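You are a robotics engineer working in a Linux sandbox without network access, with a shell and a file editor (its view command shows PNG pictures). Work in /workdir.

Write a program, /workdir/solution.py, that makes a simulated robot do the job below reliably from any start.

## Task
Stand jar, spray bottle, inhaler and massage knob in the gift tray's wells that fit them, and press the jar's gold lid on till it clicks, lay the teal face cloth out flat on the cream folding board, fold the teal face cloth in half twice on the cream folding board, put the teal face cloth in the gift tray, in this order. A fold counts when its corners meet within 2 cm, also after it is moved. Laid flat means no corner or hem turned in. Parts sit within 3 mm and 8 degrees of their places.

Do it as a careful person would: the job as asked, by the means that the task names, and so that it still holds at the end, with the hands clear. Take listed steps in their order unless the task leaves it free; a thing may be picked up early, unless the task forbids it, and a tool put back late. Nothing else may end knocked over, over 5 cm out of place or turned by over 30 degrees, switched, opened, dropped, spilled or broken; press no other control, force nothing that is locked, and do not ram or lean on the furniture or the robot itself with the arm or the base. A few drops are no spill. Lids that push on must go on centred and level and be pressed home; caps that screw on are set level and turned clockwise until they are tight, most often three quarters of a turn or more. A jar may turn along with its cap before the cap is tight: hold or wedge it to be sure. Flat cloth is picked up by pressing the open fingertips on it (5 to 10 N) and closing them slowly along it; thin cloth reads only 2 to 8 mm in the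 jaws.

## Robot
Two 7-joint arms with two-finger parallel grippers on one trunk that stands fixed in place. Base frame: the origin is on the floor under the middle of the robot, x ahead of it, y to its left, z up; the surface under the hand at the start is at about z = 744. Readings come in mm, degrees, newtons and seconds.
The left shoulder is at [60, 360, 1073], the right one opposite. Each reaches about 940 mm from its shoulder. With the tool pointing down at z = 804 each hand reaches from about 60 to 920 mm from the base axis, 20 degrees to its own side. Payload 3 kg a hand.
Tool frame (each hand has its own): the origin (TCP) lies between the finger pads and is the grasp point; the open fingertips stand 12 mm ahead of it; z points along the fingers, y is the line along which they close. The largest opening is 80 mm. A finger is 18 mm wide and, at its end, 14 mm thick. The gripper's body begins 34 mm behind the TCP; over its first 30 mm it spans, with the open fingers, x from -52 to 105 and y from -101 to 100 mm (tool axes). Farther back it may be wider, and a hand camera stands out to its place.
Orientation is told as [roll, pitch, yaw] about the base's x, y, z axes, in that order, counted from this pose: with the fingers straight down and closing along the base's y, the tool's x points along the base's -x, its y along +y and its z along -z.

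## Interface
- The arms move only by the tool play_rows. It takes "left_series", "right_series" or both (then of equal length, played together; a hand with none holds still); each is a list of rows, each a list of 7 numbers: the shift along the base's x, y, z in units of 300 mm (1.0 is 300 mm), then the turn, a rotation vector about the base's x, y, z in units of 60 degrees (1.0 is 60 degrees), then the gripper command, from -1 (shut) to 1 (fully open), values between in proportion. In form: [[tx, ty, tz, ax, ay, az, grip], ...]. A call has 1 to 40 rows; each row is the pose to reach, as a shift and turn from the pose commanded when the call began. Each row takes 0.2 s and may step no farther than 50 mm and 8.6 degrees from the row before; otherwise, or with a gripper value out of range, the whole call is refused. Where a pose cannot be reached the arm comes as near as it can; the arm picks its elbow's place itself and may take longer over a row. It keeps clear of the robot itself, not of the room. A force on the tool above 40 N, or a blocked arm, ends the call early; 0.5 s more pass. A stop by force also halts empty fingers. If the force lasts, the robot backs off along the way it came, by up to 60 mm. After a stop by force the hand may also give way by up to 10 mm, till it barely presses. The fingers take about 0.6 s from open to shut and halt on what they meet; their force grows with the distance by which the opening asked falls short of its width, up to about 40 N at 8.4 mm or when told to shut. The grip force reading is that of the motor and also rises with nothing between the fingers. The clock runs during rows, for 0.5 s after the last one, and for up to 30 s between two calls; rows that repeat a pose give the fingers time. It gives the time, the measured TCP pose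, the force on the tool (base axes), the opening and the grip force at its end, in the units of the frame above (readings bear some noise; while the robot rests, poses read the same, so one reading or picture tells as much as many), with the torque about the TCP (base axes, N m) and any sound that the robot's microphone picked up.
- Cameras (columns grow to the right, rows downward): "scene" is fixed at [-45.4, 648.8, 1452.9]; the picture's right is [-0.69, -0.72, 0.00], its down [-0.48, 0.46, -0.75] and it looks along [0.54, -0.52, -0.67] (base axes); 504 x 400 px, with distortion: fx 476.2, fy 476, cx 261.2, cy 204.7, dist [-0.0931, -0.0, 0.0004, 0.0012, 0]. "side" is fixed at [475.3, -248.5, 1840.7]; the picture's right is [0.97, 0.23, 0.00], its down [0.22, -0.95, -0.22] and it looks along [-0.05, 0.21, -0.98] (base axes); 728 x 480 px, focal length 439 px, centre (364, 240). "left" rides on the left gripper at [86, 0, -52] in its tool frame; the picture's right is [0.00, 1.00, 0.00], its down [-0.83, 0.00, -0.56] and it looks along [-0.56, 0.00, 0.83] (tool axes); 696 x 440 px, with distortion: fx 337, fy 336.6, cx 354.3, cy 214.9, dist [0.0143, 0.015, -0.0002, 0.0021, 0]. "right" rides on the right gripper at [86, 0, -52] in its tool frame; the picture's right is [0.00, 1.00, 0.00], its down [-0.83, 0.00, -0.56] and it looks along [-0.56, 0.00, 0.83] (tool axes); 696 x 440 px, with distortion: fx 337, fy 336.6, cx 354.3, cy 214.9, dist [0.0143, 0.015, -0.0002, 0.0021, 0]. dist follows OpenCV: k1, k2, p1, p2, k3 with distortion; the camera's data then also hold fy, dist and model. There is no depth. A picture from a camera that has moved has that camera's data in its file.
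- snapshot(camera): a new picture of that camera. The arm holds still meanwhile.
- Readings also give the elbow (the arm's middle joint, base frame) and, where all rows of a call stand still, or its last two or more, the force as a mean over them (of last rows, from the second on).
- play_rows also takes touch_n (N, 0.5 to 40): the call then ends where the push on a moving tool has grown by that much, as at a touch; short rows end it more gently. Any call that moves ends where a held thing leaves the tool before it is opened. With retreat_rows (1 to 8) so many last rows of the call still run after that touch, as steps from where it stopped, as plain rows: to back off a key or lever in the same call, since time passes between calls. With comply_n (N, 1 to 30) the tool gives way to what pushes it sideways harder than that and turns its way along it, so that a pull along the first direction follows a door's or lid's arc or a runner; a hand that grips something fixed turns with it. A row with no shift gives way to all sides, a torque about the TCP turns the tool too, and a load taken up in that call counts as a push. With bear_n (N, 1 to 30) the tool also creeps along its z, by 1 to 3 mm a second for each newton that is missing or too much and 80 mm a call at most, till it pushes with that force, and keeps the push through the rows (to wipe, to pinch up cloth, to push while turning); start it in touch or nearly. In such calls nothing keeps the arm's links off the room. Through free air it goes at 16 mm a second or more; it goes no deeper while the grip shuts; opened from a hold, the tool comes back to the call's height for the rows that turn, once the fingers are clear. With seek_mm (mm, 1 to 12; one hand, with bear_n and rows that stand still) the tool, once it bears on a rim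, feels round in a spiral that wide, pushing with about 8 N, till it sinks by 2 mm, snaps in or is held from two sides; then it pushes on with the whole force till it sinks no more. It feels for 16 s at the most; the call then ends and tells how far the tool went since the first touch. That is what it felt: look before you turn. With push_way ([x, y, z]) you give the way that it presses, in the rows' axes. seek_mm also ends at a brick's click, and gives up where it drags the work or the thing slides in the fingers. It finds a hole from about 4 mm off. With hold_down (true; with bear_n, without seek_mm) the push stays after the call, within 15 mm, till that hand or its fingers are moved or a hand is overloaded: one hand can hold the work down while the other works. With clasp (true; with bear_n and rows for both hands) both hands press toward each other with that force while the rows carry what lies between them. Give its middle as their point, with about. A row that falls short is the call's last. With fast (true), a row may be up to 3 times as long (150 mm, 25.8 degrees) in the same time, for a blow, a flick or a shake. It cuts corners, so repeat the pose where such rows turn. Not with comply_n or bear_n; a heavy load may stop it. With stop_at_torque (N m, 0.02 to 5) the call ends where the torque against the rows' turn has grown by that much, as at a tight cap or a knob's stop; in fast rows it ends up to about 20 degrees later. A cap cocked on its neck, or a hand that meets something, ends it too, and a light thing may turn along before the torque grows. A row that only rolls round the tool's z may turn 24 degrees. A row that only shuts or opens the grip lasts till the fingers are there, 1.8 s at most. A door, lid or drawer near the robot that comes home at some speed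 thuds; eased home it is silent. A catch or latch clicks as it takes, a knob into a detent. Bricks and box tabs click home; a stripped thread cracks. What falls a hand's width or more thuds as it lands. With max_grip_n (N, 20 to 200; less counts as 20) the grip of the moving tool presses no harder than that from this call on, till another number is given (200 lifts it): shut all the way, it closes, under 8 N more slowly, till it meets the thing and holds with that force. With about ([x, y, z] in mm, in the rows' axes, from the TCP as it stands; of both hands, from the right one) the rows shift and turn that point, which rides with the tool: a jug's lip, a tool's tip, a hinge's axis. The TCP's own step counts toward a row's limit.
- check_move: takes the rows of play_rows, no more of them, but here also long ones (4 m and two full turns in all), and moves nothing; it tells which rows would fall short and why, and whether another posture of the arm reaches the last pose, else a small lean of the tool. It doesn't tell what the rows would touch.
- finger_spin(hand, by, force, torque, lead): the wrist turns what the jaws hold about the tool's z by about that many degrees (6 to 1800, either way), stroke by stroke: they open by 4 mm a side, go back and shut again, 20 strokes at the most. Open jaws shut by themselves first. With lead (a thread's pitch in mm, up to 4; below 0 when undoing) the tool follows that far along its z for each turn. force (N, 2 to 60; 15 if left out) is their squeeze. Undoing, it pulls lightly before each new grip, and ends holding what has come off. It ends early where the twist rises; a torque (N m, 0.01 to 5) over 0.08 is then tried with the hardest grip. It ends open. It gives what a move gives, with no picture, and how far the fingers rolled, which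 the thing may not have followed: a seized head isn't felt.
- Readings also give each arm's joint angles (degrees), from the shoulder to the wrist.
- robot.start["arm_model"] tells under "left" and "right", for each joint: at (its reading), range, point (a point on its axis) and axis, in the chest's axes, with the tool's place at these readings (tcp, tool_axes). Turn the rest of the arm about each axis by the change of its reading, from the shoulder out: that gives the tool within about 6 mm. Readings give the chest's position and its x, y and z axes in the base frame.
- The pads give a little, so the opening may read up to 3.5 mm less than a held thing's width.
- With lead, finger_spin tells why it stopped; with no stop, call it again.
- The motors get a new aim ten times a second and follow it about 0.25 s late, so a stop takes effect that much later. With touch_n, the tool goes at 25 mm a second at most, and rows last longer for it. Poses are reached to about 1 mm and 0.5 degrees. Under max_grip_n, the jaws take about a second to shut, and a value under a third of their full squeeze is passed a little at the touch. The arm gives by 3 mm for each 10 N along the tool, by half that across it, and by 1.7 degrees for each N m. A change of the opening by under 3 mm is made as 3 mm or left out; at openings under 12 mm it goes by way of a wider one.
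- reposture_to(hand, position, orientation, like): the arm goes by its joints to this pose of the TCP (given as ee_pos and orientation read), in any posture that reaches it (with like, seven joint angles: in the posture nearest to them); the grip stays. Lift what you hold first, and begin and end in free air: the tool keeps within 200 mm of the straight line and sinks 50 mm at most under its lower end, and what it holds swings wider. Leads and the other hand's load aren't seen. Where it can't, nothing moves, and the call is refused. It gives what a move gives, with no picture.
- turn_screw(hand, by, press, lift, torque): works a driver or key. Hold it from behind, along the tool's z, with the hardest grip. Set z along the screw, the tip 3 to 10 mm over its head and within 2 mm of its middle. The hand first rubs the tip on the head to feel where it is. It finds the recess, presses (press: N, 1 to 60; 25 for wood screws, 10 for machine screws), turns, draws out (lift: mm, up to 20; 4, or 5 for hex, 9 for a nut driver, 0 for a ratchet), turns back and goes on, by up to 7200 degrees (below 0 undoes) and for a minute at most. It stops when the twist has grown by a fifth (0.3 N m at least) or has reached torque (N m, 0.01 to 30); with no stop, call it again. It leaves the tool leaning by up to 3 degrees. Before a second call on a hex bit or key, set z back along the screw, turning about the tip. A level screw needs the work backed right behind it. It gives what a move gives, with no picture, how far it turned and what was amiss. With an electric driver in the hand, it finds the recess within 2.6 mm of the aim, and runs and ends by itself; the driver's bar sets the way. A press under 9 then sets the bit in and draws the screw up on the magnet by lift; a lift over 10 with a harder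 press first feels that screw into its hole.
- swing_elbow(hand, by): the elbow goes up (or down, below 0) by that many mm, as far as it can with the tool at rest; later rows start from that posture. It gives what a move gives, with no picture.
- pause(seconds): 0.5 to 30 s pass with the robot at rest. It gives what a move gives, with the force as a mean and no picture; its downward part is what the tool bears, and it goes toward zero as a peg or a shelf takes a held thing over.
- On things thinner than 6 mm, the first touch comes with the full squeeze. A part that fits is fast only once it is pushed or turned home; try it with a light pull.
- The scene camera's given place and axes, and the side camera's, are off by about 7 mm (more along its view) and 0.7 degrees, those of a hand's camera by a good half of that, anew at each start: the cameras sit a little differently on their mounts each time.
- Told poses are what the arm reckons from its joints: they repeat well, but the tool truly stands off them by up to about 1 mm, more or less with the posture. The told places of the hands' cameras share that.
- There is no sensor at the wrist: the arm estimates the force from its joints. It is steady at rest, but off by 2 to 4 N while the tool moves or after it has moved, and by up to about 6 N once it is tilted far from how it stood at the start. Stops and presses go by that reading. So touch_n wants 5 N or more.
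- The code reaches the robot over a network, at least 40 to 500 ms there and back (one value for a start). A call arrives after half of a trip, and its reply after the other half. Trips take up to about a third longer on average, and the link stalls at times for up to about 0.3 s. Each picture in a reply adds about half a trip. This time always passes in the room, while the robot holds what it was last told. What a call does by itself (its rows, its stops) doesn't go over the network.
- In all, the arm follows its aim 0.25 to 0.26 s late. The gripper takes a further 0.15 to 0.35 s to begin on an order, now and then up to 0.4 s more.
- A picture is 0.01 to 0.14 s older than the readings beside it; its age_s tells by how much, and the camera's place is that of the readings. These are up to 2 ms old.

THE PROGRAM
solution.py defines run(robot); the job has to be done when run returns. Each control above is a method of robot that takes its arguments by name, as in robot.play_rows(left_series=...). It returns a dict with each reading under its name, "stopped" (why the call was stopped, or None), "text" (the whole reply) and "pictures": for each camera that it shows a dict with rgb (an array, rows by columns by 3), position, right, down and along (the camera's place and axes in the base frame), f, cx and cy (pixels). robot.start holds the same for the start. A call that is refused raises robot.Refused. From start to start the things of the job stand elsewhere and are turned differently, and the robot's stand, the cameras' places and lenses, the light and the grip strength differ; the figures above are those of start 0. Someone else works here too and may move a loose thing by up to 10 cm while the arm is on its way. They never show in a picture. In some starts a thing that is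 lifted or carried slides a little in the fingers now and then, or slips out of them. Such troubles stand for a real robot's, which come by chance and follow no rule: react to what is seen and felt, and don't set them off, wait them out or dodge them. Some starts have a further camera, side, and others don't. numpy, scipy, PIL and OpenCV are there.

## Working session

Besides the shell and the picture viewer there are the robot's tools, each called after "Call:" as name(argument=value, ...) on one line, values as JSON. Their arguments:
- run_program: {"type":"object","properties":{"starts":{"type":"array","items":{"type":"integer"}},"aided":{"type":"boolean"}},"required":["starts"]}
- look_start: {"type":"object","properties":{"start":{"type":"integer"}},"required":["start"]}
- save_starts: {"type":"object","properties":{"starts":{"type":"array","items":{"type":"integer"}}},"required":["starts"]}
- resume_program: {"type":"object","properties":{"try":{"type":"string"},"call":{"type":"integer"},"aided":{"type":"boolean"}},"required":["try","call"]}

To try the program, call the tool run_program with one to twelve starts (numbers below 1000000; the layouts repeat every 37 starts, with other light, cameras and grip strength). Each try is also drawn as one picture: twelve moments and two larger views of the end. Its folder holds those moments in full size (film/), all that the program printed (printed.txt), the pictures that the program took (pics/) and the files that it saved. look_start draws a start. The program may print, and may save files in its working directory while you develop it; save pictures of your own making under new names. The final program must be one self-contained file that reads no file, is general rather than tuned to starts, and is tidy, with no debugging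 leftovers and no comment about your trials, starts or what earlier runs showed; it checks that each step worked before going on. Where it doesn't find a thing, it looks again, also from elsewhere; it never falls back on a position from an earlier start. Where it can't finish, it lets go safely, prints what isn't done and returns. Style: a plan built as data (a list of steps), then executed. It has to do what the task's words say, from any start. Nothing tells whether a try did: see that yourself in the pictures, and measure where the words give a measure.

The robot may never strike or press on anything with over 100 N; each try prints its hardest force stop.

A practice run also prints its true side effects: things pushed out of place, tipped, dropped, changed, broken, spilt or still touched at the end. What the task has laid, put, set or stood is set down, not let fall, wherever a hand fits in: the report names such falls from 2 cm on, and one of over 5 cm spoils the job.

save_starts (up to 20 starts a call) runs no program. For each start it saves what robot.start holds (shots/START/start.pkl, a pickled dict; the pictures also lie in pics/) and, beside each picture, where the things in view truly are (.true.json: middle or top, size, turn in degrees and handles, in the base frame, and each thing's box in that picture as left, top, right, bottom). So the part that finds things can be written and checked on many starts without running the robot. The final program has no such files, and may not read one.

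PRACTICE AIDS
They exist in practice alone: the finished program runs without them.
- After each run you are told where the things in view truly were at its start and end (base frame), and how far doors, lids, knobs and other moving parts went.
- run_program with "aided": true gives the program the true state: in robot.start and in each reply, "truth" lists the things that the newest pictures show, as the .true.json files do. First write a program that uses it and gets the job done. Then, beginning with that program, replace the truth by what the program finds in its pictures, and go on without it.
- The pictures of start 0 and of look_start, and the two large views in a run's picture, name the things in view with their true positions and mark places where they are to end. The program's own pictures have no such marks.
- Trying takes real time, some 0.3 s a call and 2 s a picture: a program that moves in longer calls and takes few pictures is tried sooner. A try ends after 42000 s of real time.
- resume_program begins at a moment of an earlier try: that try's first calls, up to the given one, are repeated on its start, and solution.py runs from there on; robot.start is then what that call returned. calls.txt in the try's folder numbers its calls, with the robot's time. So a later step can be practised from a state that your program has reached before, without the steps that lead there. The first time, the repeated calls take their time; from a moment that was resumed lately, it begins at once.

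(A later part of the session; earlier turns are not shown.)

```bash
cd /workdir; cat src/60_job.py src/90_run.py; cat dev/debug.py tools/build.sh
```

```text
# ---------------------------------------------------------------- looking round and getting about

PARK = {"left": Pose(np.array([330.0, 560.0, 1100.0]), tool()), "right": Pose(np.array([330.0, -480.0, 1100.0]), tool())}
SURVEYS = (((480, 400), (480, -100)), ((420, 250), (420, -200)), ((560, 520), (560, 60)))
SURVEY_Z = 1130.0


class Worker:
    """The robot at its workplace."""

    def __init__(self, robot):
        self.arms = Arms(robot)
        self.room = None
        self.placed = set()
        self.load = None

    def park(self, hand):
        if dist(self.arms.pose(hand).p, PARK[hand].p) > 30:
            self.follow(hand, PARK[hand], 80.0)

    def follow(self, hand, goal, opening, load=None, without=(), step=42.0):
        """Go to the goal by a free path. Returns why the move was stopped, or None."""
        arms = self.arms
        for attempt in range(3):
            start = arms.pose(hand)
            path = self.room.path(hand, start, goal, max(opening, arms.width(hand)), load, without)
            if opening > arms.opening[hand] and path[0].p[2] > start.p[2] + 5:      # the jaws open once they are clear
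                arms.go(hand, path.pop(0), step=step)
            stop = arms.go(hand, *path or [goal], opening=opening, step=step)
            if attempt == 0 and (stop == FELL_SHORT or arms.twisted(hand)):
                self.untwist(hand, goal)
            elif stop != FELL_SHORT:
                break
        return stop

    def untwist(self, hand, goal):
        """Bring the arm back to its usual posture, high over the goal and away from the wall."""
        def aloft(point):
            point = np.array([min(point[0], self.room.wall - 200), point[1], max(point[2], 1000)])
            reach = point[:2] - SHOULDER[hand][:2]
            return at_height(SHOULDER[hand][:2] + min(np.linalg.norm(reach), 680) * unit(reach), point[2])

        here = self.arms.pose(hand)
        self.arms.go(hand, Pose(at_height(here.p, max(here.p[2], 900)), here.R), Pose(aloft(here.p), here.R))
        if self.arms.pose(hand).p[2] > 890:
            self.arms.reposture(hand, aloft(goal.p), float(angles_of(goal.R)[0]))

    def travel(self, hand, goal, opening=80.0, **options):
        self.park(OTHER[hand])
        return self.follow(hand, goal, opening, **options)

    def view_of(self, target, height, hands=HANDS, yaw=0.0, aslant=0.0):
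        """A picture of the target by the first of these hands that gets there."""
        for hand in hands:
            pose = self.room.viewpoint(hand, target, height, yaw, aslant)
            if pose is not None:
                self.travel(hand, pose)
                return self.arms.look(hand)
        raise Trouble("no hand gets a view of the place")

    def nearest_hands(self, xy):
        return sorted(HANDS, key=lambda hand: dist(xy[:2], SHOULDER[hand][:2]))

    def survey(self):
        """Find the board, calibrate the hands' cameras on it, and find the tray and the things."""
        arms, views, middle = self.arms, {hand: [] for hand in HANDS}, None
        for places in SURVEYS:
            arms.move({hand: [Pose(at_height(xy, SURVEY_Z), tool(0, 12))] for hand, xy in zip(HANDS, places)}, opening=80.0)
            for hand in HANDS:
                views[hand].append(arms.look(hand))
            middle = find_board(views["left"] + views["right"])
            if middle is not None:
                break
        else:
            raise Trouble("the folding board was not found")
        self.room = Room(middle)
        for hand, side in (("right", 1), ("left", -1)):
            for count, (height, yaw) in enumerate(((330, 0), (270, 55), (300, 25), (250, -30), (360, 10))):
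                views[hand].append(self.view_of(at_height(middle, BOARD_Z), height, [hand], side * yaw))
                if count and (camera := Camera(views[hand], middle)).fits:
                    break
            else:
                raise Trouble(f"the {hand} hand's camera could not be calibrated")
            arms.cameras[hand] = camera
        self.room = Room(np.mean([camera.board for camera in arms.cameras.values()], 0))
        views = [arms.cameras[hand].adopt(view) for hand in ("right", "left") for view in views[hand]]
        if not any(map(self.note_tray, views)):
            self.search(self.note_tray, (0, -330), "gift tray")
        for view in views:
            self.note_things(view)
        view = self.view_of(at_height(self.room.board + (-70, 340), TABLE_Z), 400)
        self.note_things(view)
        self.note_cloth(view)
        for thing in THINGS:
            if thing not in self.room.stances:
                self.search_thing(thing)
        return True

    def search(self, note, near, name):
        """Look over the table, beginning at that place, till `note` reports success with a picture."""
        spots = sorted(itertools.product((-90, 90), (-330, -110, 110, 350)), key=lambda spot: dist(spot, near))
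        for yaw, spot in itertools.product((0, 40), [near, *spots]):
            target = at_height(self.room.board + spot, TABLE_Z)
            found = note(self.view_of(target, 300, self.nearest_hands(target), yaw))
            if found:
                return found
        raise Trouble(f"the {name} was not found")

    def search_thing(self, thing):
        """Find a thing that is not where it was, however it has come to lie."""
        last = self.room.stances.pop(thing, None)
        near = (0, 330) if last is None else np.clip(last.p[:2] - self.room.board, (-140, -400), (140, 430))
        self.search(lambda view: self.examine(view, thing), near, thing.name)

    def examine(self, view, thing):
        """Follow up what looks like the thing in a picture with a second one. Returns whether it is the thing."""
        room, tried = self.room, []
        with self.hiding(view, thing):
            guesses = guess_stances(view, thing, room.floor_at)
            for middle in map(thing.middle, guesses):
                if len(tried) == 2 or any(dist(middle, other) < 30 for other in tried):
                    continue
                tried.append(middle)
                for yaw, aslant in sorted(((0, 0), (0, 28), (55, 28), (-55, 28)), key=lambda way: abs(
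                        dist(unit(view.place - middle), unit([*-math.tan(math.radians(way[1])) * direction(way[0]), 1])) - 0.55))[:2]:
                    second = self.view_of(middle, 230, self.nearest_hands(middle), yaw, aslant)
                    with self.hiding(second, thing):
                        score, stance = max((triangulate([view, second], thing, guess) for guess in guesses), key=first)
                    log('examine', score, thing.middle(stance), tilt(stance), heading(stance.R[:, 2])) #DBG
                    if score:
                        floor = room.floor_at(stance.p) or TABLE_Z
                        level = stands(stance) and abs(stance.p[2] - floor) < 6
                        room.stances[thing] = upright(at_height(thing.middle(stance), floor)) if level else stance
                        return True
        return False

    @contextlib.contextmanager
    def hiding(self, view, thing):
        """Meanwhile the picture does not count where other things cover it from nearer by."""
        fingers, place = view.hidden.copy(), self.room.stances.get(thing)
        for other, stance in self.room.stances.items():
            nearer = place is None or dist(stance.p[:2], view.place[:2]) < dist(place.p[:2], view.place[:2]) - 5
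            if nearer and other is not thing and (thing, other) != (LID, JAR):
                other.shadow(view, stance, view.hidden)
        yield
        view.hidden = fingers

    def note_things(self, view):
        for thing in THINGS:
            if thing not in self.placed and not (self.load and self.load.thing is thing):
                self.note_thing(view, thing)

    def note_thing(self, view, thing):
        """Update a loose thing's place from a picture. Returns whether that shows it."""
        room, stance = self.room, None
        last = room.stances.get(thing)
        if last is not None:
            with self.hiding(view, thing):
                stance = confirm(view, thing, last, SLIDING if stands(last) else SWIVELLING)[1]
        if stance is None and (last is None or stands(last)):
            stance = find_standing(view, thing, lambda xy: None if room.tray.covers(xy, 15) else room.floor_at(xy))
        if stance is not None:
            room.stances[thing] = stance
        return stance is not None

    def note_cloth(self, view):
        """The cloth in a picture, or None; the hands will keep clear of it."""
        cloth = sight_cloth(view, self.room.low - 90, self.room.high + 30)
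        if cloth:
            self.room.cloth = cloth.blocks()
        return cloth

    def note_tray(self, view, well=None):
        """Update the tray's place from a picture, exactly at the given empty well. Returns whether that worked."""
        room, fingers = self.room, view.hidden.copy()
        taken = [thing for thing in self.placed if thing.name in WELLS]
        empty = sorted(set(WELLS) - {thing.name for thing in taken}, key=lambda name: (name != well, -WELLS[name][2]))

        def refine(tray):
            view.hidden = fingers.copy()
            for thing in taken:
                thing.shadow(view, upright(tray.well(thing.name)), view.hidden)
            return fit_wells(view, tray, empty) if empty else tray

        tray = refine(room.tray) if room.tray and well else None
        if tray is None:
            view.hidden = fingers.copy()
            rough = sight_tray(view, room.low, room.high)
            tray = rough and refine(rough)
        view.hidden = fingers
        if tray is not None:
            room.tray = tray
            room.stances.update({thing: upright(self.place_of(thing)) for thing in self.placed})
        return tray is not None

    def place_of(self, thing):
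        """Where the thing's foot is to end."""
        return self.room.tray.well(JAR.name) + LID_SEAT * UP if thing is LID else self.room.tray.well(thing.name)


# ---------------------------------------------------------------- the plan

Step = namedtuple("Step", "words action arguments")     # an action returns whether it worked

LAY_FLAT = Step("lay the face cloth out flat on the board", Folder.lay_flat, ())
PLAN = [Step("find the board, the tray and the things", Folder.survey, ()),
        *(Step(f"stand the {thing.name} in its well", Folder.pack, (thing,)) for thing in (JAR, BOTTLE, INHALER, KNOB)),
        Step("set the gold lid on the jar", Folder.pack, (LID,)),
        Step("press the lid till it clicks", Folder.press_lid, ()),
        LAY_FLAT,
        Step("fold the face cloth in half", Folder.fold_once, ()),
        Step("fold it in half again", Folder.fold_again, ()),
        Step("put it in the gift tray", Folder.stow, ())]
FRESH_STARTS = 0    # so many times a cloth that was folded badly is laid out anew


def run(robot):
    worker, number, fresh_starts = Folder(robot), 0, 0
    try:
        while number < len(PLAN):
            step = PLAN[number]
            if step.action(worker, *step.arguments):
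                number += 1
            elif fresh_starts < FRESH_STARTS:
                number, fresh_starts = PLAN.index(LAY_FLAT), fresh_starts + 1
            else:
                raise Trouble("the face cloth did not come out as it should")
    except (Trouble, robot.Refused) as trouble:
        print(f"Stopped: {trouble}. Not done:", "; ".join(step.words for step in PLAN[number:]))
    for hand in HANDS:
        worker.park(hand)


# ================= development only
import time as _time, pickle as _pickle, traceback as _tb
np.set_printoptions(precision=1, suppress=True, linewidth=200)
def log(*a):
    with open('log.txt', 'a') as f: print(*a, file=f)
_calls = [0]
class _Robot:
    def __init__(s, r): s.r = r; s.start = r.start; s.Refused = r.Refused
    def __getattr__(s, name):
        def call(**kw):
            t0 = _time.time(); _calls[0] += 1
            try: r = getattr(s.r, name)(**kw)
            except s.Refused as e: log('REFUSED', name, e); _calls[0] -= 1; raise
            if r.get('clock', 0) > _last.get('limit', 800): raise RuntimeError('time limit')
            if name == 'snapshot':
                tr = r.get('truth') or []
                c = [t for t in tr if t['name'] == 'teal face cloth']
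                _last['truth'] = tr
                log(f'#{_calls[0]} look', kw['camera'], *[(t['own_corners'], t['lies_open'], t['top_z']) for t in c if _last.get('cloth')])
            elif 'clock' in r and 'left_ee_pos' in r:
                hs = [h for h in HANDS if h + '_series' in kw or kw.get('hand') == h] or HANDS
                o = {k: v for k, v in kw.items() if not k.endswith('series')}
                log(f"#{_calls[0]} [{r['clock']:.1f} +{_time.time()-t0:.0f}s]", len(kw.get(hs[0] + '_series', [])), o or '', *[f"{h[0].upper()} {r[h+'_ee_pos']} {r[h+'_orientation']} w{r[h+'_width']} g{r[h+'_gripper_force']} F{r[h+'_ft_force']} J{np.round(r[h+'_joint angles']).astype(int).tolist()}" for h in hs], r['stopped'] or '', *[(k, v) for k, v in r.items() if 'sound' in k or 'heard' in k or 'out of reach' in k])
            else: log(f'#{_calls[0]}', name, r['text'][:300])
            return r
        return call
_last = {'cloth': True}
def _wrap(cls, name):
    f = getattr(cls, name)
    def show(a):
        if isinstance(a, Thing): return a.name
        if isinstance(a, Pose): return f'P{a.p}'
        if isinstance(a, Grasp): return f'G({a.cost:.0f},{a.hand},{a.lean},{a.yaw})'
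        if isinstance(a, Handling): return f'H({a.cost:.0f},' + ' '.join(f'{h[0]}{p.edge}{heading(p.inward):.0f}' for h, p in a.pinches.items()) + f' n{len(next(iter(a.paths.values()))) if a.paths else 0})'
        if isinstance(a, Cloth): return f'Cloth(area {a.area/CLOTH_SIDE**2:.2f} whole {a.whole} ' + ' '.join(f'{c.tip}{heading(c.hems[0]):.0f}/{heading(c.hems[1]):.0f}' for c in a.corners) + ')'
        if isinstance(a, (tuple, list)) and not hasattr(a, '_fields'): return '(' + ', '.join(show(x) for x in a) + ')'
        if isinstance(a, dict): return str(list(a))
        if isinstance(a, (View, Plan)) or callable(a): return type(a).__name__
        if isinstance(a, float): return f'{a:.2f}'
        return str(a)[:160]
    def g(self, *a, **k):
        log('>', name, *map(show, a)); r = f(self, *a, **k); log('<', name, show(r)); return r
    setattr(cls, name, g)
_look = Arms.look
def _look2(self, hand):
    v = _look(self, hand); w = _last.get('worker')
    _pickle.dump(dict(clock=self.reading['clock'], extra={k: getattr(w, k) for k in ('free_side',) if hasattr(w, k)}, hand=hand, pose=tuple(v.hand), opening=v.opening, cams={h: c.__dict__ for h, c in self.cameras.items()}, truth=_last.get('truth'),
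                      board=w and w.room and w.room.board, tray=w and w.room and w.room.tray and tuple(w.room.tray)), open(f'v{_calls[0]:03d}.pkl', 'wb'))
    v.number = _calls[0]
    return v
Arms.look = _look2
_init = Worker.__init__
def _init2(self, robot): _init(self, robot); _last['worker'] = self
Worker.__init__ = _init2
for _c in [c for c in list(globals().values()) if isinstance(c, type) and issubclass(c, Worker)]:
    for _n in list(_c.__dict__):
        if callable(_c.__dict__[_n]) and _n not in ('__init__', 'park', 'follow', 'travel', 'nearest_hands', 'place_of', 'holding_pose', 'still_holds', 'view_of', 'note_things', 'note_thing', 'note_cloth', 'let_go', 'load_stance', 'handling', 'drape', 'flat_middle', 'turn_over', 'stowing', 'untwist_', 'sheet_plans', 'triangle_plans', 'trail_plans', 'second_folds', 'first_fold', 'look_at_load', 'sits_home', 'lower', 'over_place') and not _n.startswith('_'): _wrap(_c, _n)
_release = Folder.release
def _release2(self, hands, opening):
    if _last.get('shots', True):
        for h in hands: self.arms.look(h)
    _release(self, hands, opening)
Folder.release = _release2
_pack = Folder.pack
def _pack2(self, thing):
    try: return _pack(self, thing)
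    except Trouble as t: log('TROUBLE', t); print('TROUBLE', t); self.load = None; return True
PLAN = [s._replace(action=_pack2 if s.action.__name__ == 'pack' else getattr(Folder, s.action.__name__)) for s in PLAN]
LAY_FLAT = [s for s in PLAN if s.words == LAY_FLAT.words][0]
_run = run
def run(robot):
    try: _run(_Robot(robot))
    except Exception: log(_tb.format_exc()); print(_tb.format_exc()[-300:])
#!/bin/bash
# build.sh final | build.sh [extra files]
cd /workdir
if [ "$1" = final ]; then cat src/*.py > solution.py; else cat src/*.py dev/debug.py "$@" > solution.py; fi
python3 -c "import ast;ast.parse(open('/workdir/solution.py').read())" && python3 -c "
import sys;sys.path.insert(0,'/workdir');import solution" && wc -l solution.py
```

```bash
cd /workdir; cat src/65_rigid.py
```

```text
# ---------------------------------------------------------------- packing the round things

TRIES = 16
LID_SEAT = 30.0         # the shut lid's rim above the jar's foot

# What a hand carries. In the tool frame, `held` is its stance, and `rest` the foot and axes that are to be set upright.
Load = namedtuple("Load", "hand thing held rest pattern")


class Packer(Worker):
    """Brings the round things to their places, by way of the board where one hand cannot do it alone."""

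    def pack(self, thing):
        for _ in range(TRIES):
            if self.at_place(thing):
                if self.accept(thing):
                    return True
                continue
            moved, spot, grasp = self.next_transfer(thing)
            if self.take(moved, grasp):
                if spot is None and self.arms.width(grasp.hand) < moved.grip_width + 1.5:
                    self.put_lid_on() if thing is LID else self.put_in_well()
                if self.load:
                    self.set_down(spot)
        raise Trouble(f"the {thing.name} did not get to its place")

    def at_place(self, thing):
        stance = self.room.stances[thing]
        return stands(stance) and dist(stance.p, self.place_of(thing)) < 5

    def next_transfer(self, thing):
        """What to move next for this thing's sake: (which thing, spot on the board or None for its place, grasp)."""
        room = self.room
        here, goal, without = room.stances[thing], self.place_of(thing), (JAR,) if thing is LID else ()
        options = [(cost, None, take) for cost, take, _ in room.transfers(thing, here, goal, without)[:1]
                   if room.stands_level(thing, here)]
        staged = any(dist(thing.middle(here)[:2], spot[:2]) < 20 for spot in room.free_spots(thing))
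        if not (options and (staged or options[0][0] < 70)):
            for spot in room.free_spots(thing):
                there = room.transfers(thing, here, spot) if dist(here.p, spot) > 20 or not stands(here) else []
                onward = there and room.transfers(thing, upright(spot), goal, without)
                if onward:
                    options.append((there[0][0] + onward[0][0] + 40, spot, there[0][1]))
                    if there[0][2].cost + onward[0][1].cost < 60:
                        break
        if not stands(here) and not (staged and options):
            for spot in room.free_spots(thing)[:3]:
                options += [(cost + 250, spot, take) for cost, take, _ in room.transfers(thing, here, spot, laying=True)[:1]]
        _, spot, take = min(options, key=first, default=(0, None, None))
        if take and take.cost < 100:
            return thing, spot, take
        neighbours = [t for t in room.stances if t is not thing and t not in self.placed and dist(room.stances[t].p, here.p) < 170]
        for other in sorted(neighbours, key=lambda t: dist(room.stances[t].p, here.p)):
            eased = min((g.cost for hand in HANDS for g in room.grasps(hand, thing, here, (other,))), default=math.inf)
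            if take is None or eased < take.cost - 50:
                for aside in reversed(room.free_spots(other)):
                    for _, taking, putting in room.transfers(other, room.stances[other], aside)[:1]:
                        if dist(aside, here.p) > 170 and putting.cost < 60:
                            return other, aside, taking
        if take is None:
            raise Trouble(f"no hand finds room to move the {thing.name}")
        return thing, spot, take

    def take(self, thing, grasp):
        """Grip the thing. Returns whether it is in the hand."""
        arms, room, hand, opening = self.arms, self.room, grasp.hand, thing.grip_width + GRIP_SLACK
        expected = room.stances[thing]
        pose = room.grasp_pose(thing, expected, grasp.lean, grasp.yaw)
        rise = thing.hull(expected)[:, 2].max() - pose.p[2] + FINGERTIP + 8
        above = shifted(pose, (rise + 25) * UP)
        stop = self.travel(hand, above, opening)
        view = arms.look(hand)
        self.note_things(view)
        seen = self.note_thing(view, thing)
        if not seen:
            self.search_thing(thing)
        stance = room.stances[thing]
        if dist(stance.p, expected.p) > 8 or abs(tilt(stance) - tilt(expected)) > 8:
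            return False
        if not seen:
            stop = self.travel(hand, above, opening)
        pose = room.grasp_pose(thing, stance, grasp.lean, grasp.yaw)
        if not (stop or arms.go(hand, shifted(pose, rise * UP)) or arms.go(hand, pose, touch_n=9)):
            arms.grip(hand, 0.0)
            if -5 < arms.width(hand) - thing.grip_width < 8:
                view, across_jaws = arms.look(hand), pose.R[:, 1]
                axis = stance.R[:, 2]
                R = turn(np.cross(across_jaws, axis), math.degrees(math.asin(axis @ across_jaws))) @ stance.R
                stance = fit_outline([view], thing, Pose(thing.middle(stance) - thing.height / 2 * R[:, 2], R), reaches=(4.0, 2.0))
                held = relative(view.hand, stance)
                self.load = Load(hand, thing, held, held, Pattern(view, thing, stance))
                del room.stances[thing]
                return True
            arms.grip(hand, opening)
        room.failures.append((stance.p, grasp))
        arms.go(hand, shifted(arms.pose(hand), (rise + 25) * UP))
        return False

    def load_stance(self):
        return absolute(self.arms.pose(self.load.hand), self.load.held)

    def carry(self, base, height, without=()):
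        """Bring the load to that height over `base` and look at it. Returns the picture, or None."""
        hand, thing, held, rest, _ = self.load
        put = self.room.putting(hand, thing, rest, base, without)
        if put.cost == math.inf:
            return None
        stop = self.travel(hand, holding_pose(rest, put.yaw, base + height * UP), 0.0, load=thing.hull(held), step=32.0)
        view = self.look_at_load()
        return None if stop else view

    def look_at_load(self):
        """A picture, by which a load that has slid is measured anew; None if it is lost."""
        hand, thing, held, rest, pattern = self.load
        if self.arms.dropped(hand):
            self.let_go()
            self.search_thing(thing)
            return None
        view = self.arms.look(hand)
        drop = pattern.drop(view, self.load_stance())
        log('inhand', thing.name, drop) #DBG
        if abs(drop) > 1.5:
            slid = -drop * held.R[:, 2]
            self.load = self.load._replace(held=shifted(held, slid), rest=shifted(rest, slid))
        thing.shadow(view, self.load_stance(), view.hidden)
        return view

    def let_go(self, stance=None):
        """Open the jaws a little and rise clear of the load, which is to be left at that stance."""
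        arms, hand, thing = self.arms, self.load.hand, self.load.thing
        self.room.stances[thing], self.load = stance or self.load_stance(), None
        arms.grip(hand, thing.grip_width + 12)
        arms.go(hand, shifted(arms.pose(hand), (thing.height - thing.grip_height + FINGERTIP + 30) * UP))

    def lower(self, base, beyond):
        """Bring the load's foot to just over `base`, and on down till it touches."""
        arms, hand, rest = self.arms, self.load.hand, self.load.rest
        yaw = angles_of(arms.pose(hand).R)[0]
        heights = [h for h in (20, 5) if h < absolute(arms.pose(hand), rest).p[2] - base[2] or h == 5]
        if arms.go(hand, *(holding_pose(rest, yaw, base + h * UP) for h in heights)) is None:
            arms.go(hand, holding_pose(rest, yaw, base - beyond * UP), touch_n=6)

    def feel_in(self, mouth, depth):
        """Lower the load over or into a mouth, trying places round it while it meets the rim. Returns whether it went."""
        arms, hand = self.arms, self.load.hand
        for offset in at_height([(0, 0), *2.5 * ring(6)[[0, 3, 1, 4, 2, 5]]], 0):
            self.lower(mouth + offset, depth + 4)
            log('depth', self.load_stance().p - mouth + depth * UP) #DBG
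            if arms.dropped(hand):
                return True
            if self.load_stance().p[2] > mouth[2] - 3.5:
                self.look_at_load()
            if self.load_stance().p[2] < mouth[2] - 3.5:
                return True
            arms.go(hand, shifted(arms.pose(hand), 7 * UP))
        arms.go(hand, shifted(arms.pose(hand), 30 * UP))
        return False

    def set_down(self, spot=None):
        """Stand the load on the board: on that spot, else on the first that will do; failing that, lay it there."""
        thing = self.load.thing
        for laying, base in itertools.product((False, True), ([] if spot is None else [spot]) + self.room.free_spots(thing)):
            if laying:
                self.load = self.load._replace(rest=on_its_side(thing, self.load.held))
            if self.carry(base, 25):
                self.lower(base, 10)
                self.let_go(upright(base))
                if laying:
                    self.search_thing(thing)
            if self.load is None:
                return
        raise Trouble(f"the {thing.name} could not be set down")

    def find_tray_again(self):
        """Look from higher up for a tray that is no longer where it was."""
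        hand, thing, held = self.load[:3]
        self.follow(hand, self.room.viewpoint(hand, at_height(self.room.tray.middle, RIM_Z), 330) or PARK[hand], 0.0,
                    load=thing.hull(held), step=32.0)
        view = self.look_at_load()
        return view is not None and self.note_tray(view)

    def over_place(self, height, aim, without=()):
        """Carry the load over its place, which `aim` measures in a picture. Returns that place, or None."""
        thing = self.load.thing
        for _ in range(3):
            expected = self.place_of(thing)
            view = self.carry(expected, height, without)
            if view is None:
                return None
            place = aim(view)
            if place is not None and dist(place, expected) < 8:
                return place
            if place is None and not self.find_tray_again():
                return None
        return None

    def put_in_well(self):
        thing = self.load.thing
        well = self.over_place(70, lambda view: self.place_of(thing) if self.note_tray(view, thing.name) else None)
        if well is not None and self.feel_in(at_height(well, INSERT_Z), INSERT_Z - well[2]):
            self.let_go(upright(well))

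    def seat_on_jar(self, view):
        jar = fit_outline([view], JAR, self.room.stances[JAR], lowest=INSERT_Z + 2)
        return jar.p + LID_SEAT * UP if edge_match(view, JAR, jar, INSERT_Z + 2) > 0.7 else None

    def put_lid_on(self):
        arms, hand = self.arms, self.load.hand
        seat = self.over_place(60, self.seat_on_jar, (JAR,))
        arms.sounds.clear()
        if seat is not None and self.feel_in(seat + (JAR.height - LID_SEAT) * UP, JAR.height - LID_SEAT + 2):
            if not arms.dropped(hand):
                arms.press(hand, 12, 6)
            self.let_go(upright(self.place_of(LID)))

    def press_lid(self):
        """Bear on the lid's middle with shut fingers till it clicks."""
        arms, room = self.arms, self.room
        for attempt in range(3):
            if "snap" in arms.sounds:
                return True
            lid = room.stances[LID]
            ways = [(grasp.cost + dist(arms.pose(hand).p, lid.p) / 30, grasp) for hand in HANDS for grasp in room.grasps(hand, LID, lid)]
            if not ways:
                break
            _, hand, lean, yaw = min(ways)[1]
            R = tool(yaw, -lean)
            offset = LID.height * UP - R @ (9 * np.clip(lean / 5, -1, 1), 0, FINGERTIP)
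            self.travel(hand, Pose(lid.p + offset + 45 * UP, R), 60.0)
            view = arms.look(hand)
            with self.hiding(view, LID):
                seen = confirm(view, LID, lid)[1]
            log('lid seen', seen and seen.p - lid.p) #DBG
            if seen is None or dist(seen.p, lid.p) > 6:
                self.check_things()
                continue
            on_top = Pose(at_height((seen.p + lid.p) / 2, lid.p[2]) + offset, R)
            arms.go(hand, shifted(on_top, 25 * UP), shifted(on_top, 7 * UP), opening=0.0)
            arms.go(hand, shifted(on_top, -3 * UP), touch_n=8)
            arms.press(hand, 30, 8)
            if "snap" not in arms.sounds:
                arms.go(hand, shifted(arms.pose(hand), -9 * UP), step=1.5, ease=False)
            arms.go(hand, shifted(on_top, 50 * UP))
        if "snap" not in arms.sounds:
            print("No click was heard from the lid.")
        return True

    def sits_home(self, view, thing):
        place = self.place_of(thing)
        with self.hiding(view, thing):
            stance = fit_outline([view], thing, upright(place), lowest=INSERT_Z + 2)
            edges = edge_match(view, thing, stance, INSERT_Z + 2)
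            tinted = tint_match(view, thing, stance) if place[2] + thing.tinted[1] > RIM_Z else 1.0
        log('home', thing.name, stance.p - place, round(edges, 2), round(tinted, 2)) #DBG
        return edges > 0.7 and tinted > 0.4 and dist(stance.p, place) < 4.5

    def accept(self, thing):
        """Check in two pictures, aslant and from above, that the thing is at its place; if not, find out where it is."""
        place = self.place_of(thing)
        hands = sorted(HANDS, key=lambda hand: dist(self.arms.pose(hand).p, place))
        self.placed.add(thing)
        self.room.stances[thing] = upright(place)
        votes = [self.sits_home(self.arms.look(hands[0]), thing)]
        for yaw, aslant in ((0, 0), (-SIDE[hands[0]] * 60, 25), (0, 25)):
            view = self.view_of(self.place_of(thing), 240, hands, yaw, aslant)
            votes.append(self.sits_home(view, thing) or self.note_tray(view) and self.sits_home(view, thing))
            if sum(votes) == 2:
                return True
        self.placed.discard(thing)
        self.search_thing(thing)
        return False

    def check_things(self):
        """Find the tray anew, and bring back what is no longer at its place in it."""
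        self.search(self.note_tray, self.room.tray.middle - self.room.board, "gift tray")
        view = self.view_of(at_height(self.room.tray.point((0, INSERT_FROM)), RIM_Z), 260, self.nearest_hands(self.room.tray.middle))
        for thing in THINGS[1:]:
            if thing in self.placed and not self.sits_home(view, thing):
                self.pack(thing)
        return True
```

```bash
cd /workdir; cat src/70_fold.py; cat dev/cycle.py dev/resume.py
```

```text
# ---------------------------------------------------------------- spreading, folding and stowing the cloth

ROUNDS = 20

# A pinch: the jaws' opening; how far inside the edge its middle lies; the roll that brings the outer finger down
# beside the layers; how far it draws the cloth toward the edge; and how far beyond the TCP the edge falls when let go.
Bite = namedtuple("Bite", "opening depth roll drag lead")
ONE_LAYER, TWO_LAYERS, FOUR_LAYERS = Bite(CLOTH_BITE, 16, 4, 12, 32), Bite(CLOTH_BITE, 16, 8, 15, 32), Bite(56.0, 24, 12, 0, 34)
FIRST_BITE, SECOND_INSET, STOW_INSET = ONE_LAYER, 45.0, 28.0

Handling = namedtuple("Handling", "cost pinches bite paths")     # each path begins with the pose of its pinch


class Folder(Packer):
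    """Handles the cloth: each move is planned from a fresh picture, and judged by the next."""

    def __init__(self, robot):
        super().__init__(robot)
        self.cloth = None
        self.misses = []

    def see_cloth(self, near=None):
        """Look straight down on the whole cloth."""
        room = self.room
        if near is None:
            near = np.mean([block[:2] for block in room.cloth], 0) if room.cloth else room.board
        for _ in range(3):
            cloth = self.note_cloth(self.view_of(at_height(near, BOARD_Z), 450)) \
                or self.search(self.note_cloth, near - room.board, "face cloth")
            aside, near = dist(cloth.middle, near), cloth.middle
            if aside < (90 if cloth.whole else 10):
                break
        self.cloth = cloth
        return cloth

    def handling(self, pinches, ways, bite=ONE_LAYER):
        """The best way for hands to make these pinches and pass these (point, turn about the vertical)."""
        options = {hand: [] for hand in pinches}
        for hand, pinch in pinches.items():
            missed = sum(60 for place in self.misses if dist(place, pinch.edge) < 20)
            for yaw, (cost, pose) in {yaw: (cost, pose) for cost, yaw, pose in self.room.pinching(hand, pinch, bite)[::-1]}.items():
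                if all(abs(yaw + change) < 172 for _, change in ways[hand]):
                    costs, poses = zip(*(self.room.reaching(hand, point, yaw + change) for point, change in ways[hand]))
                    options[hand].append((cost + missed + max(costs), [pose, *poses]))
        found = [Handling(math.inf, pinches, bite, None)]
        for choice in itertools.product(*options.values()):
            paths = {hand: path for hand, (_, path) in zip(options, choice)}
            gap = min(hands_apart(dict(zip(paths, poses)), bite.opening) for poses in zip(*paths.values())) if len(paths) > 1 else 99
            if gap > 18:
                found.append(Handling(sum(map(first, choice)) + max(45 - gap, 0), pinches, bite, paths))
        return min(found, key=first)

    def pinch(self, plan):
        """Take hold of the cloth. Returns whether all hands of the plan have it."""
        arms, poses = self.arms, {}
        if len(plan.paths) == 1:
            self.park(OTHER[next(iter(plan.paths))])
        for hand, (edge, inward) in plan.pinches.items():
            stop = self.follow(hand, shifted(plan.paths[hand][0], 90 * UP), plan.bite.opening)
            close = sight_cloth(arms.look(hand), edge - 70, edge + 70)
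            error = close.pinch_near(edge).edge - edge if close else None
            log('pinch error', error) #DBG
            if stop or error is None or np.linalg.norm(error) > 14:
                self.misses.append(edge)
                return False
            poses[hand] = shifted(plan.paths[hand][0], at_height(inward * (error @ inward), 0))
        arms.move({hand: [shifted(pose, 22 * UP)] for hand, pose in poses.items()})
        for hand, pose in poses.items():
            arms.go(hand, shifted(pose, -6 * UP), touch_n=5)
        shares = (1, 1, 1, 0.7, 0.4, 0)
        arms.play({hand: [(arms.pose(hand), plan.bite.opening * share) for share in shares] for hand in poses}, bear_n=6)
        missed = [plan.pinches[hand].edge for hand in poses if arms.width(hand) < 2]
        if missed:
            self.misses += missed
            arms.move({hand: [shifted(arms.pose(hand), 10 * UP)] for hand in poses})
            self.release(poses, plan.bite.opening)
        return not missed

    def release(self, hands, opening):
        arms = self.arms
        arms.play({hand: [(arms.pose(hand), opening)] for hand in hands})
        arms.move({hand: [shifted(arms.pose(hand), 90 * UP)] for hand in hands}, step=30.0)

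    def handle(self, plan, halt=None, step=30.0):
        """Pinch, carry and let go as planned, resting at the pose `halt`. Returns whether all went through."""
        arms = self.arms
        if plan.cost == math.inf:
            raise Trouble("the hands find no way to take the face cloth")
        if not self.pinch(plan):
            return False
        stop = None
        if halt:
            stop = arms.move({hand: path[1:halt + 1] for hand, path in plan.paths.items()}, step=step)
            if not stop:
                arms.play({hand: [(path[halt], 0.0)] * 5 for hand, path in plan.paths.items()})
        if not stop:
            stop = arms.move({hand: path[(halt or 0) + 1:] for hand, path in plan.paths.items()}, step=step)
        if stop and any(arms.width(hand) > 2 for hand in plan.paths):
            arms.move({hand: [shifted(arms.pose(hand), 30 * UP), shifted(path[-1], 70 * UP), shifted(path[-1], 15 * UP)]
                       for hand, path in plan.paths.items()}, step=step)
        self.release(plan.paths, plan.bite.opening)
        self.misses.clear()
        return not stop

    # Spreading. Hung from any point, the cloth trails a corner; hung from a corner, the opposite one; hung from a
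    # corner and from a point beside the opposite one, two neighbouring corners; and hung from these it is flat.

    def flat_middle(self):
        return self.room.board + (-22, np.clip((130 - self.room.board[1]) / 5, -22, 22))

    def lay_flat(self):
        moves = ((self.sheet_plans, self.flat_middle()), (self.triangle_plans, self.room.board + (-60, 30)),
                 (self.trail_plans, self.room.board + (-60, 50)))
        near, history = None, []
        for _ in range(ROUNDS):
            cloth = self.see_cloth(near)
            tips = cloth.square()
            if tips is not None and (np.abs(tips - self.room.board) < BOARD_HALF).all() and self.first_fold(tips).cost < math.inf:
                return True
            for plans, place in moves:
                plan = None if history[-3:] == [plans] * 3 else min(plans(cloth), key=first, default=None)
                if plan and plan.cost < 650:
                    history.append(plans)
                    near = place if self.handle(plan, halt=3) else None
                    break
            else:
                history.clear()
        raise Trouble("the face cloth did not come to lie flat")

    def drape(self, pinches, span, depth, end):
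        """Lift the cloth with both hands `span` apart, and draw it from the table's near edge up to `end`."""
        line = pinches["left"].edge - pinches["right"].edge
        change, start = wrap(90 - heading(line)), self.room.low[0] - 10
        middle = (pinches["left"].edge + pinches["right"].edge) / 2
        ways = {}
        for hand, (edge, inward) in pinches.items():
            y = end[1] + SIDE[hand] * span / 2
            halfway = (middle + (start, end[1])) / 2 + SIDE[hand] * np.linalg.norm(line) / 2 * direction(90 - change / 2)
            ways[hand] = [(at_height(edge + 15 * inward, BOARD_Z + 80), 0), (at_height(halfway, BOARD_Z + 0.8 * depth), change / 2)]
            ways[hand] += [(np.array([x, y, BOARD_Z + height]), change) for x, height in (
                (start, depth + 30), (start + 100, depth - 35), (max(end[0] - 90, start + 150), 85), (end[0], 26))]
        return self.handling(pinches, ways)

    def sheet_plans(self, cloth):
        """Take a corner, and the one at the other end of its hem."""
        for corner, hem in itertools.product(cloth.corners, (0, 1)):
            along, inward = corner.hems[hem], corner.hems[1 - hem]
            ends = [(50 * (other_hem != hem) + 50 * (other.hems[1 - other_hem] @ inward < 0.3), other.tip, other.pinch(other_hem))
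                    for other in cloth.corners for other_hem in (0, 1) if -other.hems[other_hem] @ unit(other.tip - corner.tip) > 0.8]
            ends += [(120, bulge.edge, bulge) for bulge in cloth.bulges()[:3] if unit(bulge.edge - corner.tip) @ along > 0.96]
            for doubt, tip, pinch in ends:
                length, line = dist(tip, corner.tip), unit(tip - corner.tip)
                doubt += CLOTH_SIDE - length + 2 * max(55 - cloth.hem_run(corner, 1 - hem), 0)
                if line @ along > 0.8 and 0.72 < length / CLOTH_SIDE < 1.04 and abs(line[1]) > 0.35 and doubt < 220:
                    pinches = dict(zip(HANDS, sorted((corner.pinch(hem), pinch), key=lambda p: -p.edge[1])))
                    plan = self.drape(pinches, CLOTH_SIDE - 2 * CORNER_INSET - 10, CLOTH_SIDE - 20,
                                      self.flat_middle() + (CLOTH_SIDE / 2 - ONE_LAYER.lead, 0))
                    yield plan._replace(cost=plan.cost + doubt)

    def triangle_plans(self, cloth):
        """Take one end of a long-drawn cloth, and its edge beside the other end."""
        left, right = sorted(cloth.ends(), key=lambda pinch: -pinch.edge[1])
        if dist(left.edge, right.edge) < 1.12 * CLOTH_SIDE or unit(left.edge - right.edge)[1] < 0.35:
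            return
        for hand, end, other in (("right", right, left), ("left", left, right)):
            places = [(200, end.edge + 80 * spin(angle) @ unit(other.edge - end.edge)) for angle in (-40, 40)]
            for corner, hem in itertools.product(cloth.corners, (0, 1)):
                run = min(cloth.hem_run(corner, hem) - 15, 100)
                if dist(corner.tip, end.edge) < 45 and run >= 45:
                    places.append((2 * (100 - run), corner.tip + run * corner.hems[hem]))
            for doubt, place in places:
                beside = cloth.pinch_near(place)
                span = max(dist(other.edge, beside.edge) - 25, CLOTH_SIDE)
                end = self.room.board + (60, span / 2 - 90) - np.clip((self.room.board[1] - 75) / 150, 0, 1) * np.array([45, 55])
                plan = self.drape({hand: beside, OTHER[hand]: other}, span, 250, end)
                yield plan._replace(cost=plan.cost + doubt + 50 * (hand == "left"))

    def trail_plans(self, cloth):
        """Take a corner, or failing that a bulge, and draw the cloth out from the board's near right to its far left."""
        start, way = self.room.board + (-175, -140), direction(62)
        holds = [(0, Pinch(corner.tip + 4 * corner.hems.sum(0), unit(corner.hems.sum(0)))) for corner in cloth.corners]
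        holds += [(100 + 15 * rank, pinch) for rank, pinch in enumerate(cloth.bulges()[:5])]
        for (penalty, pinch), hand in itertools.product(holds, HANDS):
            for extra, change in ((0, wrap(heading(-way) - heading(pinch.inward))), (30, wrap(heading(way) - heading(pinch.inward), 180))):
                ways = [(at_height(pinch.edge + 20 * pinch.inward, BOARD_Z + 90), 0),
                        (at_height(0.7 * pinch.edge + 0.3 * start, BOARD_Z + 390), change / 2)]
                ways += [(at_height(start + along * way, BOARD_Z + height), change)
                         for along, height in ((0, 430), (20, 370), (130, 345), (270, 255), (370, 130), (415, 34))]
                plan = self.handling({hand: pinch}, {hand: ways})
                yield plan._replace(cost=plan.cost + penalty + extra)
            if plan.cost < 40 and hand == HANDS[0]:
                return

    # Folding and stowing.

    def turn_over(self, pinches, targets, bite, height):
        """Bring pinched edges over onto their targets, letting go at that height."""
        ways = {}
        for hand, (edge, inward) in pinches.items():
            start, end = edge + 16 * inward, targets[hand] - (bite.drag + bite.lead) * unit(targets[hand] - edge)
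            ways[hand] = [(at_height(start + share * (end - start), BOARD_Z + up), 0)
                          for share, up in ((0.1, 65), (0.35, 105), (0.65, 105), (0.92, height + 30), (1, height))]
        return self.handling(pinches, ways, bite)

    def first_fold(self, tips):
        """Both hands bring the near corners onto the far ones."""
        pinches, targets = {}, {}
        for hand, (near, far, other) in zip(HANDS, (tips[[3, 2, 0]], tips[[0, 1, 3]])):
            inset = CORNER_INSET * unit(other - near)
            pinches[hand], targets[hand] = Pinch(near + inset, unit(far - near)), far + inset
        return self.turn_over(pinches, targets, FIRST_BITE, 28)

    def second_folds(self, box):
        """One hand brings a short edge onto the other, holding it near its two corners."""
        ends = box[1:3] + SECOND_INSET * unit(box[0] - box[1])
        for hand, (edge, target) in itertools.product(HANDS, (ends, ends[::-1])):
            plan = self.turn_over({hand: Pinch(edge, unit(target - edge))}, {hand: target}, TWO_LAYERS, 36)
            half = box + np.where(((box - box.mean(0)) @ (target - edge) < 0)[:, None], (target - edge) / 2, 0)
            yield plan._replace(cost=plan.cost + self.stowing(half, unit(target - edge)).cost)

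    def stowing(self, box, free_side):
        """One hand takes the folded cloth beside its four corners and draws it across the compartment."""
        tray, plans = self.room.tray, []
        middle, tip = tray.point(COMPARTMENT), max(box[1:3], key=lambda point: point @ free_side)
        ahead = unit(box[1] - box[0])
        pinch = Pinch(tip - STOW_INSET * ahead, -free_side)
        offset = box.mean(0) - pinch.edge - FOUR_LAYERS.lead * pinch.inward
        for hand, side in itertools.product(HANDS, range(0, 360, 90)):
            change = wrap(tray.yaw + side - heading(ahead))
            back = spin(change) @ offset
            ways = [(at_height(box.mean(0) + share * offset, BOARD_Z + height), 0) for share, height in ((-0.6, 100), (0.6, 265))]
            ways += [(at_height(middle + share * back, TRAY_FLOOR_Z + height), change)
                     for share, height in ((1.3, 265), (1.3, 215), (0.9, 165), (0, 110), (-0.8, 62), (-1, 36))]
            plan = self.handling({hand: pinch}, {hand: ways}, FOUR_LAYERS)
            plans.append(plan._replace(cost=plan.cost + 0.2 * abs(change)))
        return min(plans, key=first)

    def fold_once(self):
        tips = self.cloth.square()
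        self.handle(self.first_fold(tips), step=24.0)
        box = self.see_cloth(tips[1:3].mean(0) - (70, 0)).box((1, 0))
        log('box', box, dist(box[0], box[1]), dist(box[1], box[2]), self.cloth.area) #DBG
        return abs(dist(box[0], box[1]) - CLOTH_SIDE / 2) < 25 and dist(box[1], box[2]) < CLOTH_SIDE + 20

    def fold_again(self):
        plan = min(self.second_folds(self.cloth.box((1, 0))), key=first)
        (edge, inward), = plan.pinches.values()
        self.handle(plan, step=24.0)
        self.free_side = inward
        box = self.see_cloth(edge + 0.75 * CLOTH_SIDE * inward - (30, 0)).box((1, 0))
        log('box', box, dist(box[0], box[1]), dist(box[1], box[2]), self.cloth.area) #DBG
        return max(dist(box[0], box[1]), dist(box[1], box[2])) < CLOTH_SIDE / 2 + 35

    def stow(self):
        self.handle(self.stowing(self.cloth.box((1, 0)), self.free_side), halt=4, step=24.0)
        box = self.see_cloth(self.room.tray.point(COMPARTMENT)).box((1, 0))
        log('box', self.room.tray.local(box) - COMPARTMENT, dist(box[0], box[1]), dist(box[1], box[2]), self.cloth.area) #DBG
        return True

# cycles with varied parameters
import random as _random
FRESH_STARTS = 3
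_last['limit'] = 1500
_f1, _f2, _st = Folder.fold_once, Folder.fold_again, Folder.stow
def _close(self, tip):
    self.view_of(at_height(tip, BOARD_Z + 10), 210, self.nearest_hands(tip)); log('close look')
def _tip():
    return np.array([t for t in _last['truth'] if t['name'] == 'teal face cloth'][0]['own_corners'], float).mean(0)[:2]
def _f1b(self):
    global FIRST_BITE, SECOND_INSET, STOW_INSET
    r = _random.Random(str(self.arms.reading['clock']))
    FIRST_BITE = r.choice([ONE_LAYER, Bite(32., 12, 5, 10, 25)]); SECOND_INSET = r.choice([30., 45., 60.]); STOW_INSET = r.choice([22., 32.])
    log('meas params', FIRST_BITE.opening, SECOND_INSET, STOW_INSET)
    return _f1(self)
def _f2b(self):
    ok = _f2(self); _close(self, _tip()); return ok
def _stb(self):
    ok = _st(self); _close(self, _tip()); _last['cycles'] = _last.get('cycles', 0) + 1
    return _last['cycles'] >= 2 or self.arms.reading['clock'] > 1000
PLAN = [s._replace(action={_f1: _f1b, _f2: _f2b, _st: _stb}.get(s.action, s.action)) for s in PLAN]

# resume: the state comes from the earlier try whose log shows this clock and pose
import glob as _glob, os as _os, re as _re
_run_all = run
def run(robot):
    if robot.start['clock'] < 1: return _run_all(robot)
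    s = robot.start; found = None
    for d in sorted(_glob.glob('/workdir/runs/*'), reverse=True):
        for f in _glob.glob(d + '/v*.pkl'):
            if _os.path.realpath(d) == _os.getcwd(): continue
            r = _pickle.load(open(f, 'rb'))
            if r['tray'] and dist(r['pose'][0], s[r['hand'] + '_ee_pos']) < 1.0 and abs(r.get('clock', s['clock']) - s['clock']) < 1 \
                    and ('clock' in r or any(abs(float(c) - s['clock']) < 1 for c in _re.findall(r'\[([\d.]+) \+', open(d + '/log.txt').read()))):
                found = r; break
        if found: break
    log('resumed from', f, s['clock'], s['left_ee_pos'], s['left_width'])
    global PLAN, LAY_FLAT
    def restore(self):
        for h, c in found['cams'].items():
            self.arms.cameras[h] = Camera.__new__(Camera); self.arms.cameras[h].__dict__.update(c)
        self.room = Room(found['board']); self.room.tray = Tray(*found['tray'])
        self.placed = set(THINGS); self.room.stances = {t: upright(self.place_of(t)) for t in THINGS}
        self.arms.opening = {h: s[h + '_width'] for h in HANDS}
        self.free_side = np.array([0., -1]); self.__dict__.update(found.get('extra', {}))
        cloth = self.note_cloth(self.arms.look(found['hand']))
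        self.cloth = cloth
        return True
    ratio = None
    steps = PLAN
    def choose(self):
        ratio = self.cloth.area / CLOTH_SIDE ** 2; b = self.cloth.box((1, 0)); fill = self.cloth.area / dist(b[0], b[1]) / dist(b[1], b[2])
        skip = 0 if fill < 0.85 or ratio > 0.7 else 2 if ratio > 0.4 else 3
        PLAN[2:] = steps[steps.index(LAY_FLAT) + skip:]
        return True
    PLAN = [Step('restore', restore, ()), Step('choose', choose, ()), LAY_FLAT]
    _last['limit'] = s['clock'] + _last.get('more', 400)
    _run_all(robot)
```

```bash
cd /workdir; cat tools/offs.py; python3 tools/offs.py runs/023_* 2>&1 | cut -c1-200 | head -90
```

```text
"""offs.py runs... : corner offsets in the cloth's frame (u = first fold's way, v = second fold's way) from the bottom corner's starting place"""
import sys,re,ast,itertools,numpy as np
np.set_printoptions(precision=0,suppress=True,linewidth=220)
def cycles(d):
    out=[]; last=None; cur=None; stage=None; hand=''
    for l in open(f'/workdir/runs/{d}/log.txt'):
        m=re.match(r'#(\d+) look (\w+) (\(.*\))',l)
        if m: last=np.array(ast.literal_eval(m.group(3))[0]); n=int(m.group(1))
        if l.startswith('meas params'): par=l.split()[2:]
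        if l.startswith('> fold_once'): cur=dict(run=d,flat=last,par=locals().get('par')); out.append(cur); stage='f1'
        if l.startswith('> fold_again'): stage='f2'
        if l.startswith('> stow'): stage='st'
        if l.startswith('> lay_flat'): stage=None
        if stage and cur is not None:
            if l.startswith('> handle'): cur[stage+'h']=re.search(r'H\((\d+|inf),(\w?)',l).group(2)
            if l.startswith('> release'): cur[stage+'r']=None
            if l.startswith('< release') : pass
            if m and cur.get(stage+'r',0) is None: cur[stage+'r']=last
            if l.startswith('< see_cloth'): cur[stage]=last; cur[stage+'n']=n
    return out
def analyse(c):
    if 'f2' not in c: return None
    F=c['flat'][:,:2]; far=np.argsort(-F[:,0])[:2]; near=np.argsort(-F[:,0])[2:]
    mid=c['f2'][:,:2]; 
    c1=min(far,key=lambda k:np.linalg.norm(F[k]-np.median(mid,0))); c4=[k for k in far if k!=c1][0]
    c2=min(near,key=lambda k:abs(F[k,1]-F[c1,1])); c3=[k for k in near if k!=c2][0]
    u=F[c1]-F[c2]+F[c4]-F[c3]; u/=np.linalg.norm(u); v=np.array([-u[1],u[0]]); v*=np.sign(v@(F[c1]-F[c4]))
    A=np.array([u,v]); o=[c1,c2,c3,c4]; c['o']=o; c['A']=A
    r={}
    r['f1']=np.array([(c['f1'][k,:2]-F[b])@A.T for k,b in zip(o,(c1,c1,c4,c4))])
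    r['f2']=(c['f2'][o,:2]-c['f1'][c1,:2])@A.T; r['z2']=c['f2'][o,2]-747
    if c.get('f2r') is not None: r['f2r']=(c['f2r'][o,:2]-c['f1'][c1,:2])@A.T
    if 'st' in c: r['zs']=c['st'][o,2]-747
    return r
def spread(P): return max(np.linalg.norm(a[:2]-b[:2]) for a,b in itertools.combinations(P,2))
def f(P): return ' '.join(f'({a[0]:3.0f},{a[1]:3.0f})' for a in P)
if __name__=='__main__':
  import pickle
  for d in sys.argv[1:]:
    for c in cycles(d):
        r=analyse(c)
        if not r: continue
        s=f"{d[-7:].replace('start',''):>4} {'/'.join(p[:-2] if p.endswith('.0') else p for p in c['par'] or [])} {c['f2h']}{int(np.sign(c['A'][1,1])):+d} F1 {f(r['f1'])} F2 {f(r['f2'])} {spread(c['f2']):3.0f}"
        if 'st' in c:
            rec=pickle.load(open(f"/workdir/runs/{d}/v{c['stn']:03d}.pkl",'rb')); T={t['name']:t for t in rec['truth']}
            yaw=np.radians(T['brown gift tray']['yaw']); e=np.array([[np.cos(yaw),np.sin(yaw)],[-np.sin(yaw),np.cos(yaw)]])
            P=c['st'][c['o'],:2]; dg=(P.mean(0)-np.array(T['teal face cloth']['centre'][:2]))@e.T
            a,b=e[0]*np.sign(dg[0]),e[1]*np.sign(dg[1]); A=np.array([a,b])
            if np.sign(np.linalg.det(A))!=np.sign(np.linalg.det(c['A'])): A=A[::-1]
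            s+=f" ST {f((P[1:]-P[0])@A.T)} {spread(P):3.0f} z{r['zs']}"
        print(s)
Traceback (most recent call last):
  File "/workdir/tools/offs.py", line 40, in <module>
    for c in cycles(d):
             ~~~~~~^^^
  File "/workdir/tools/offs.py", line 6, in cycles
    for l in open(f'/workdir/runs/{d}/log.txt'):
             ~~~~^^^^^^^^^^^^^^^^^^^^^^^^^^^^^^
FileNotFoundError: [Errno 2] No such file or directory: '/workdir/runs/runs/023_start12/log.txt'
```

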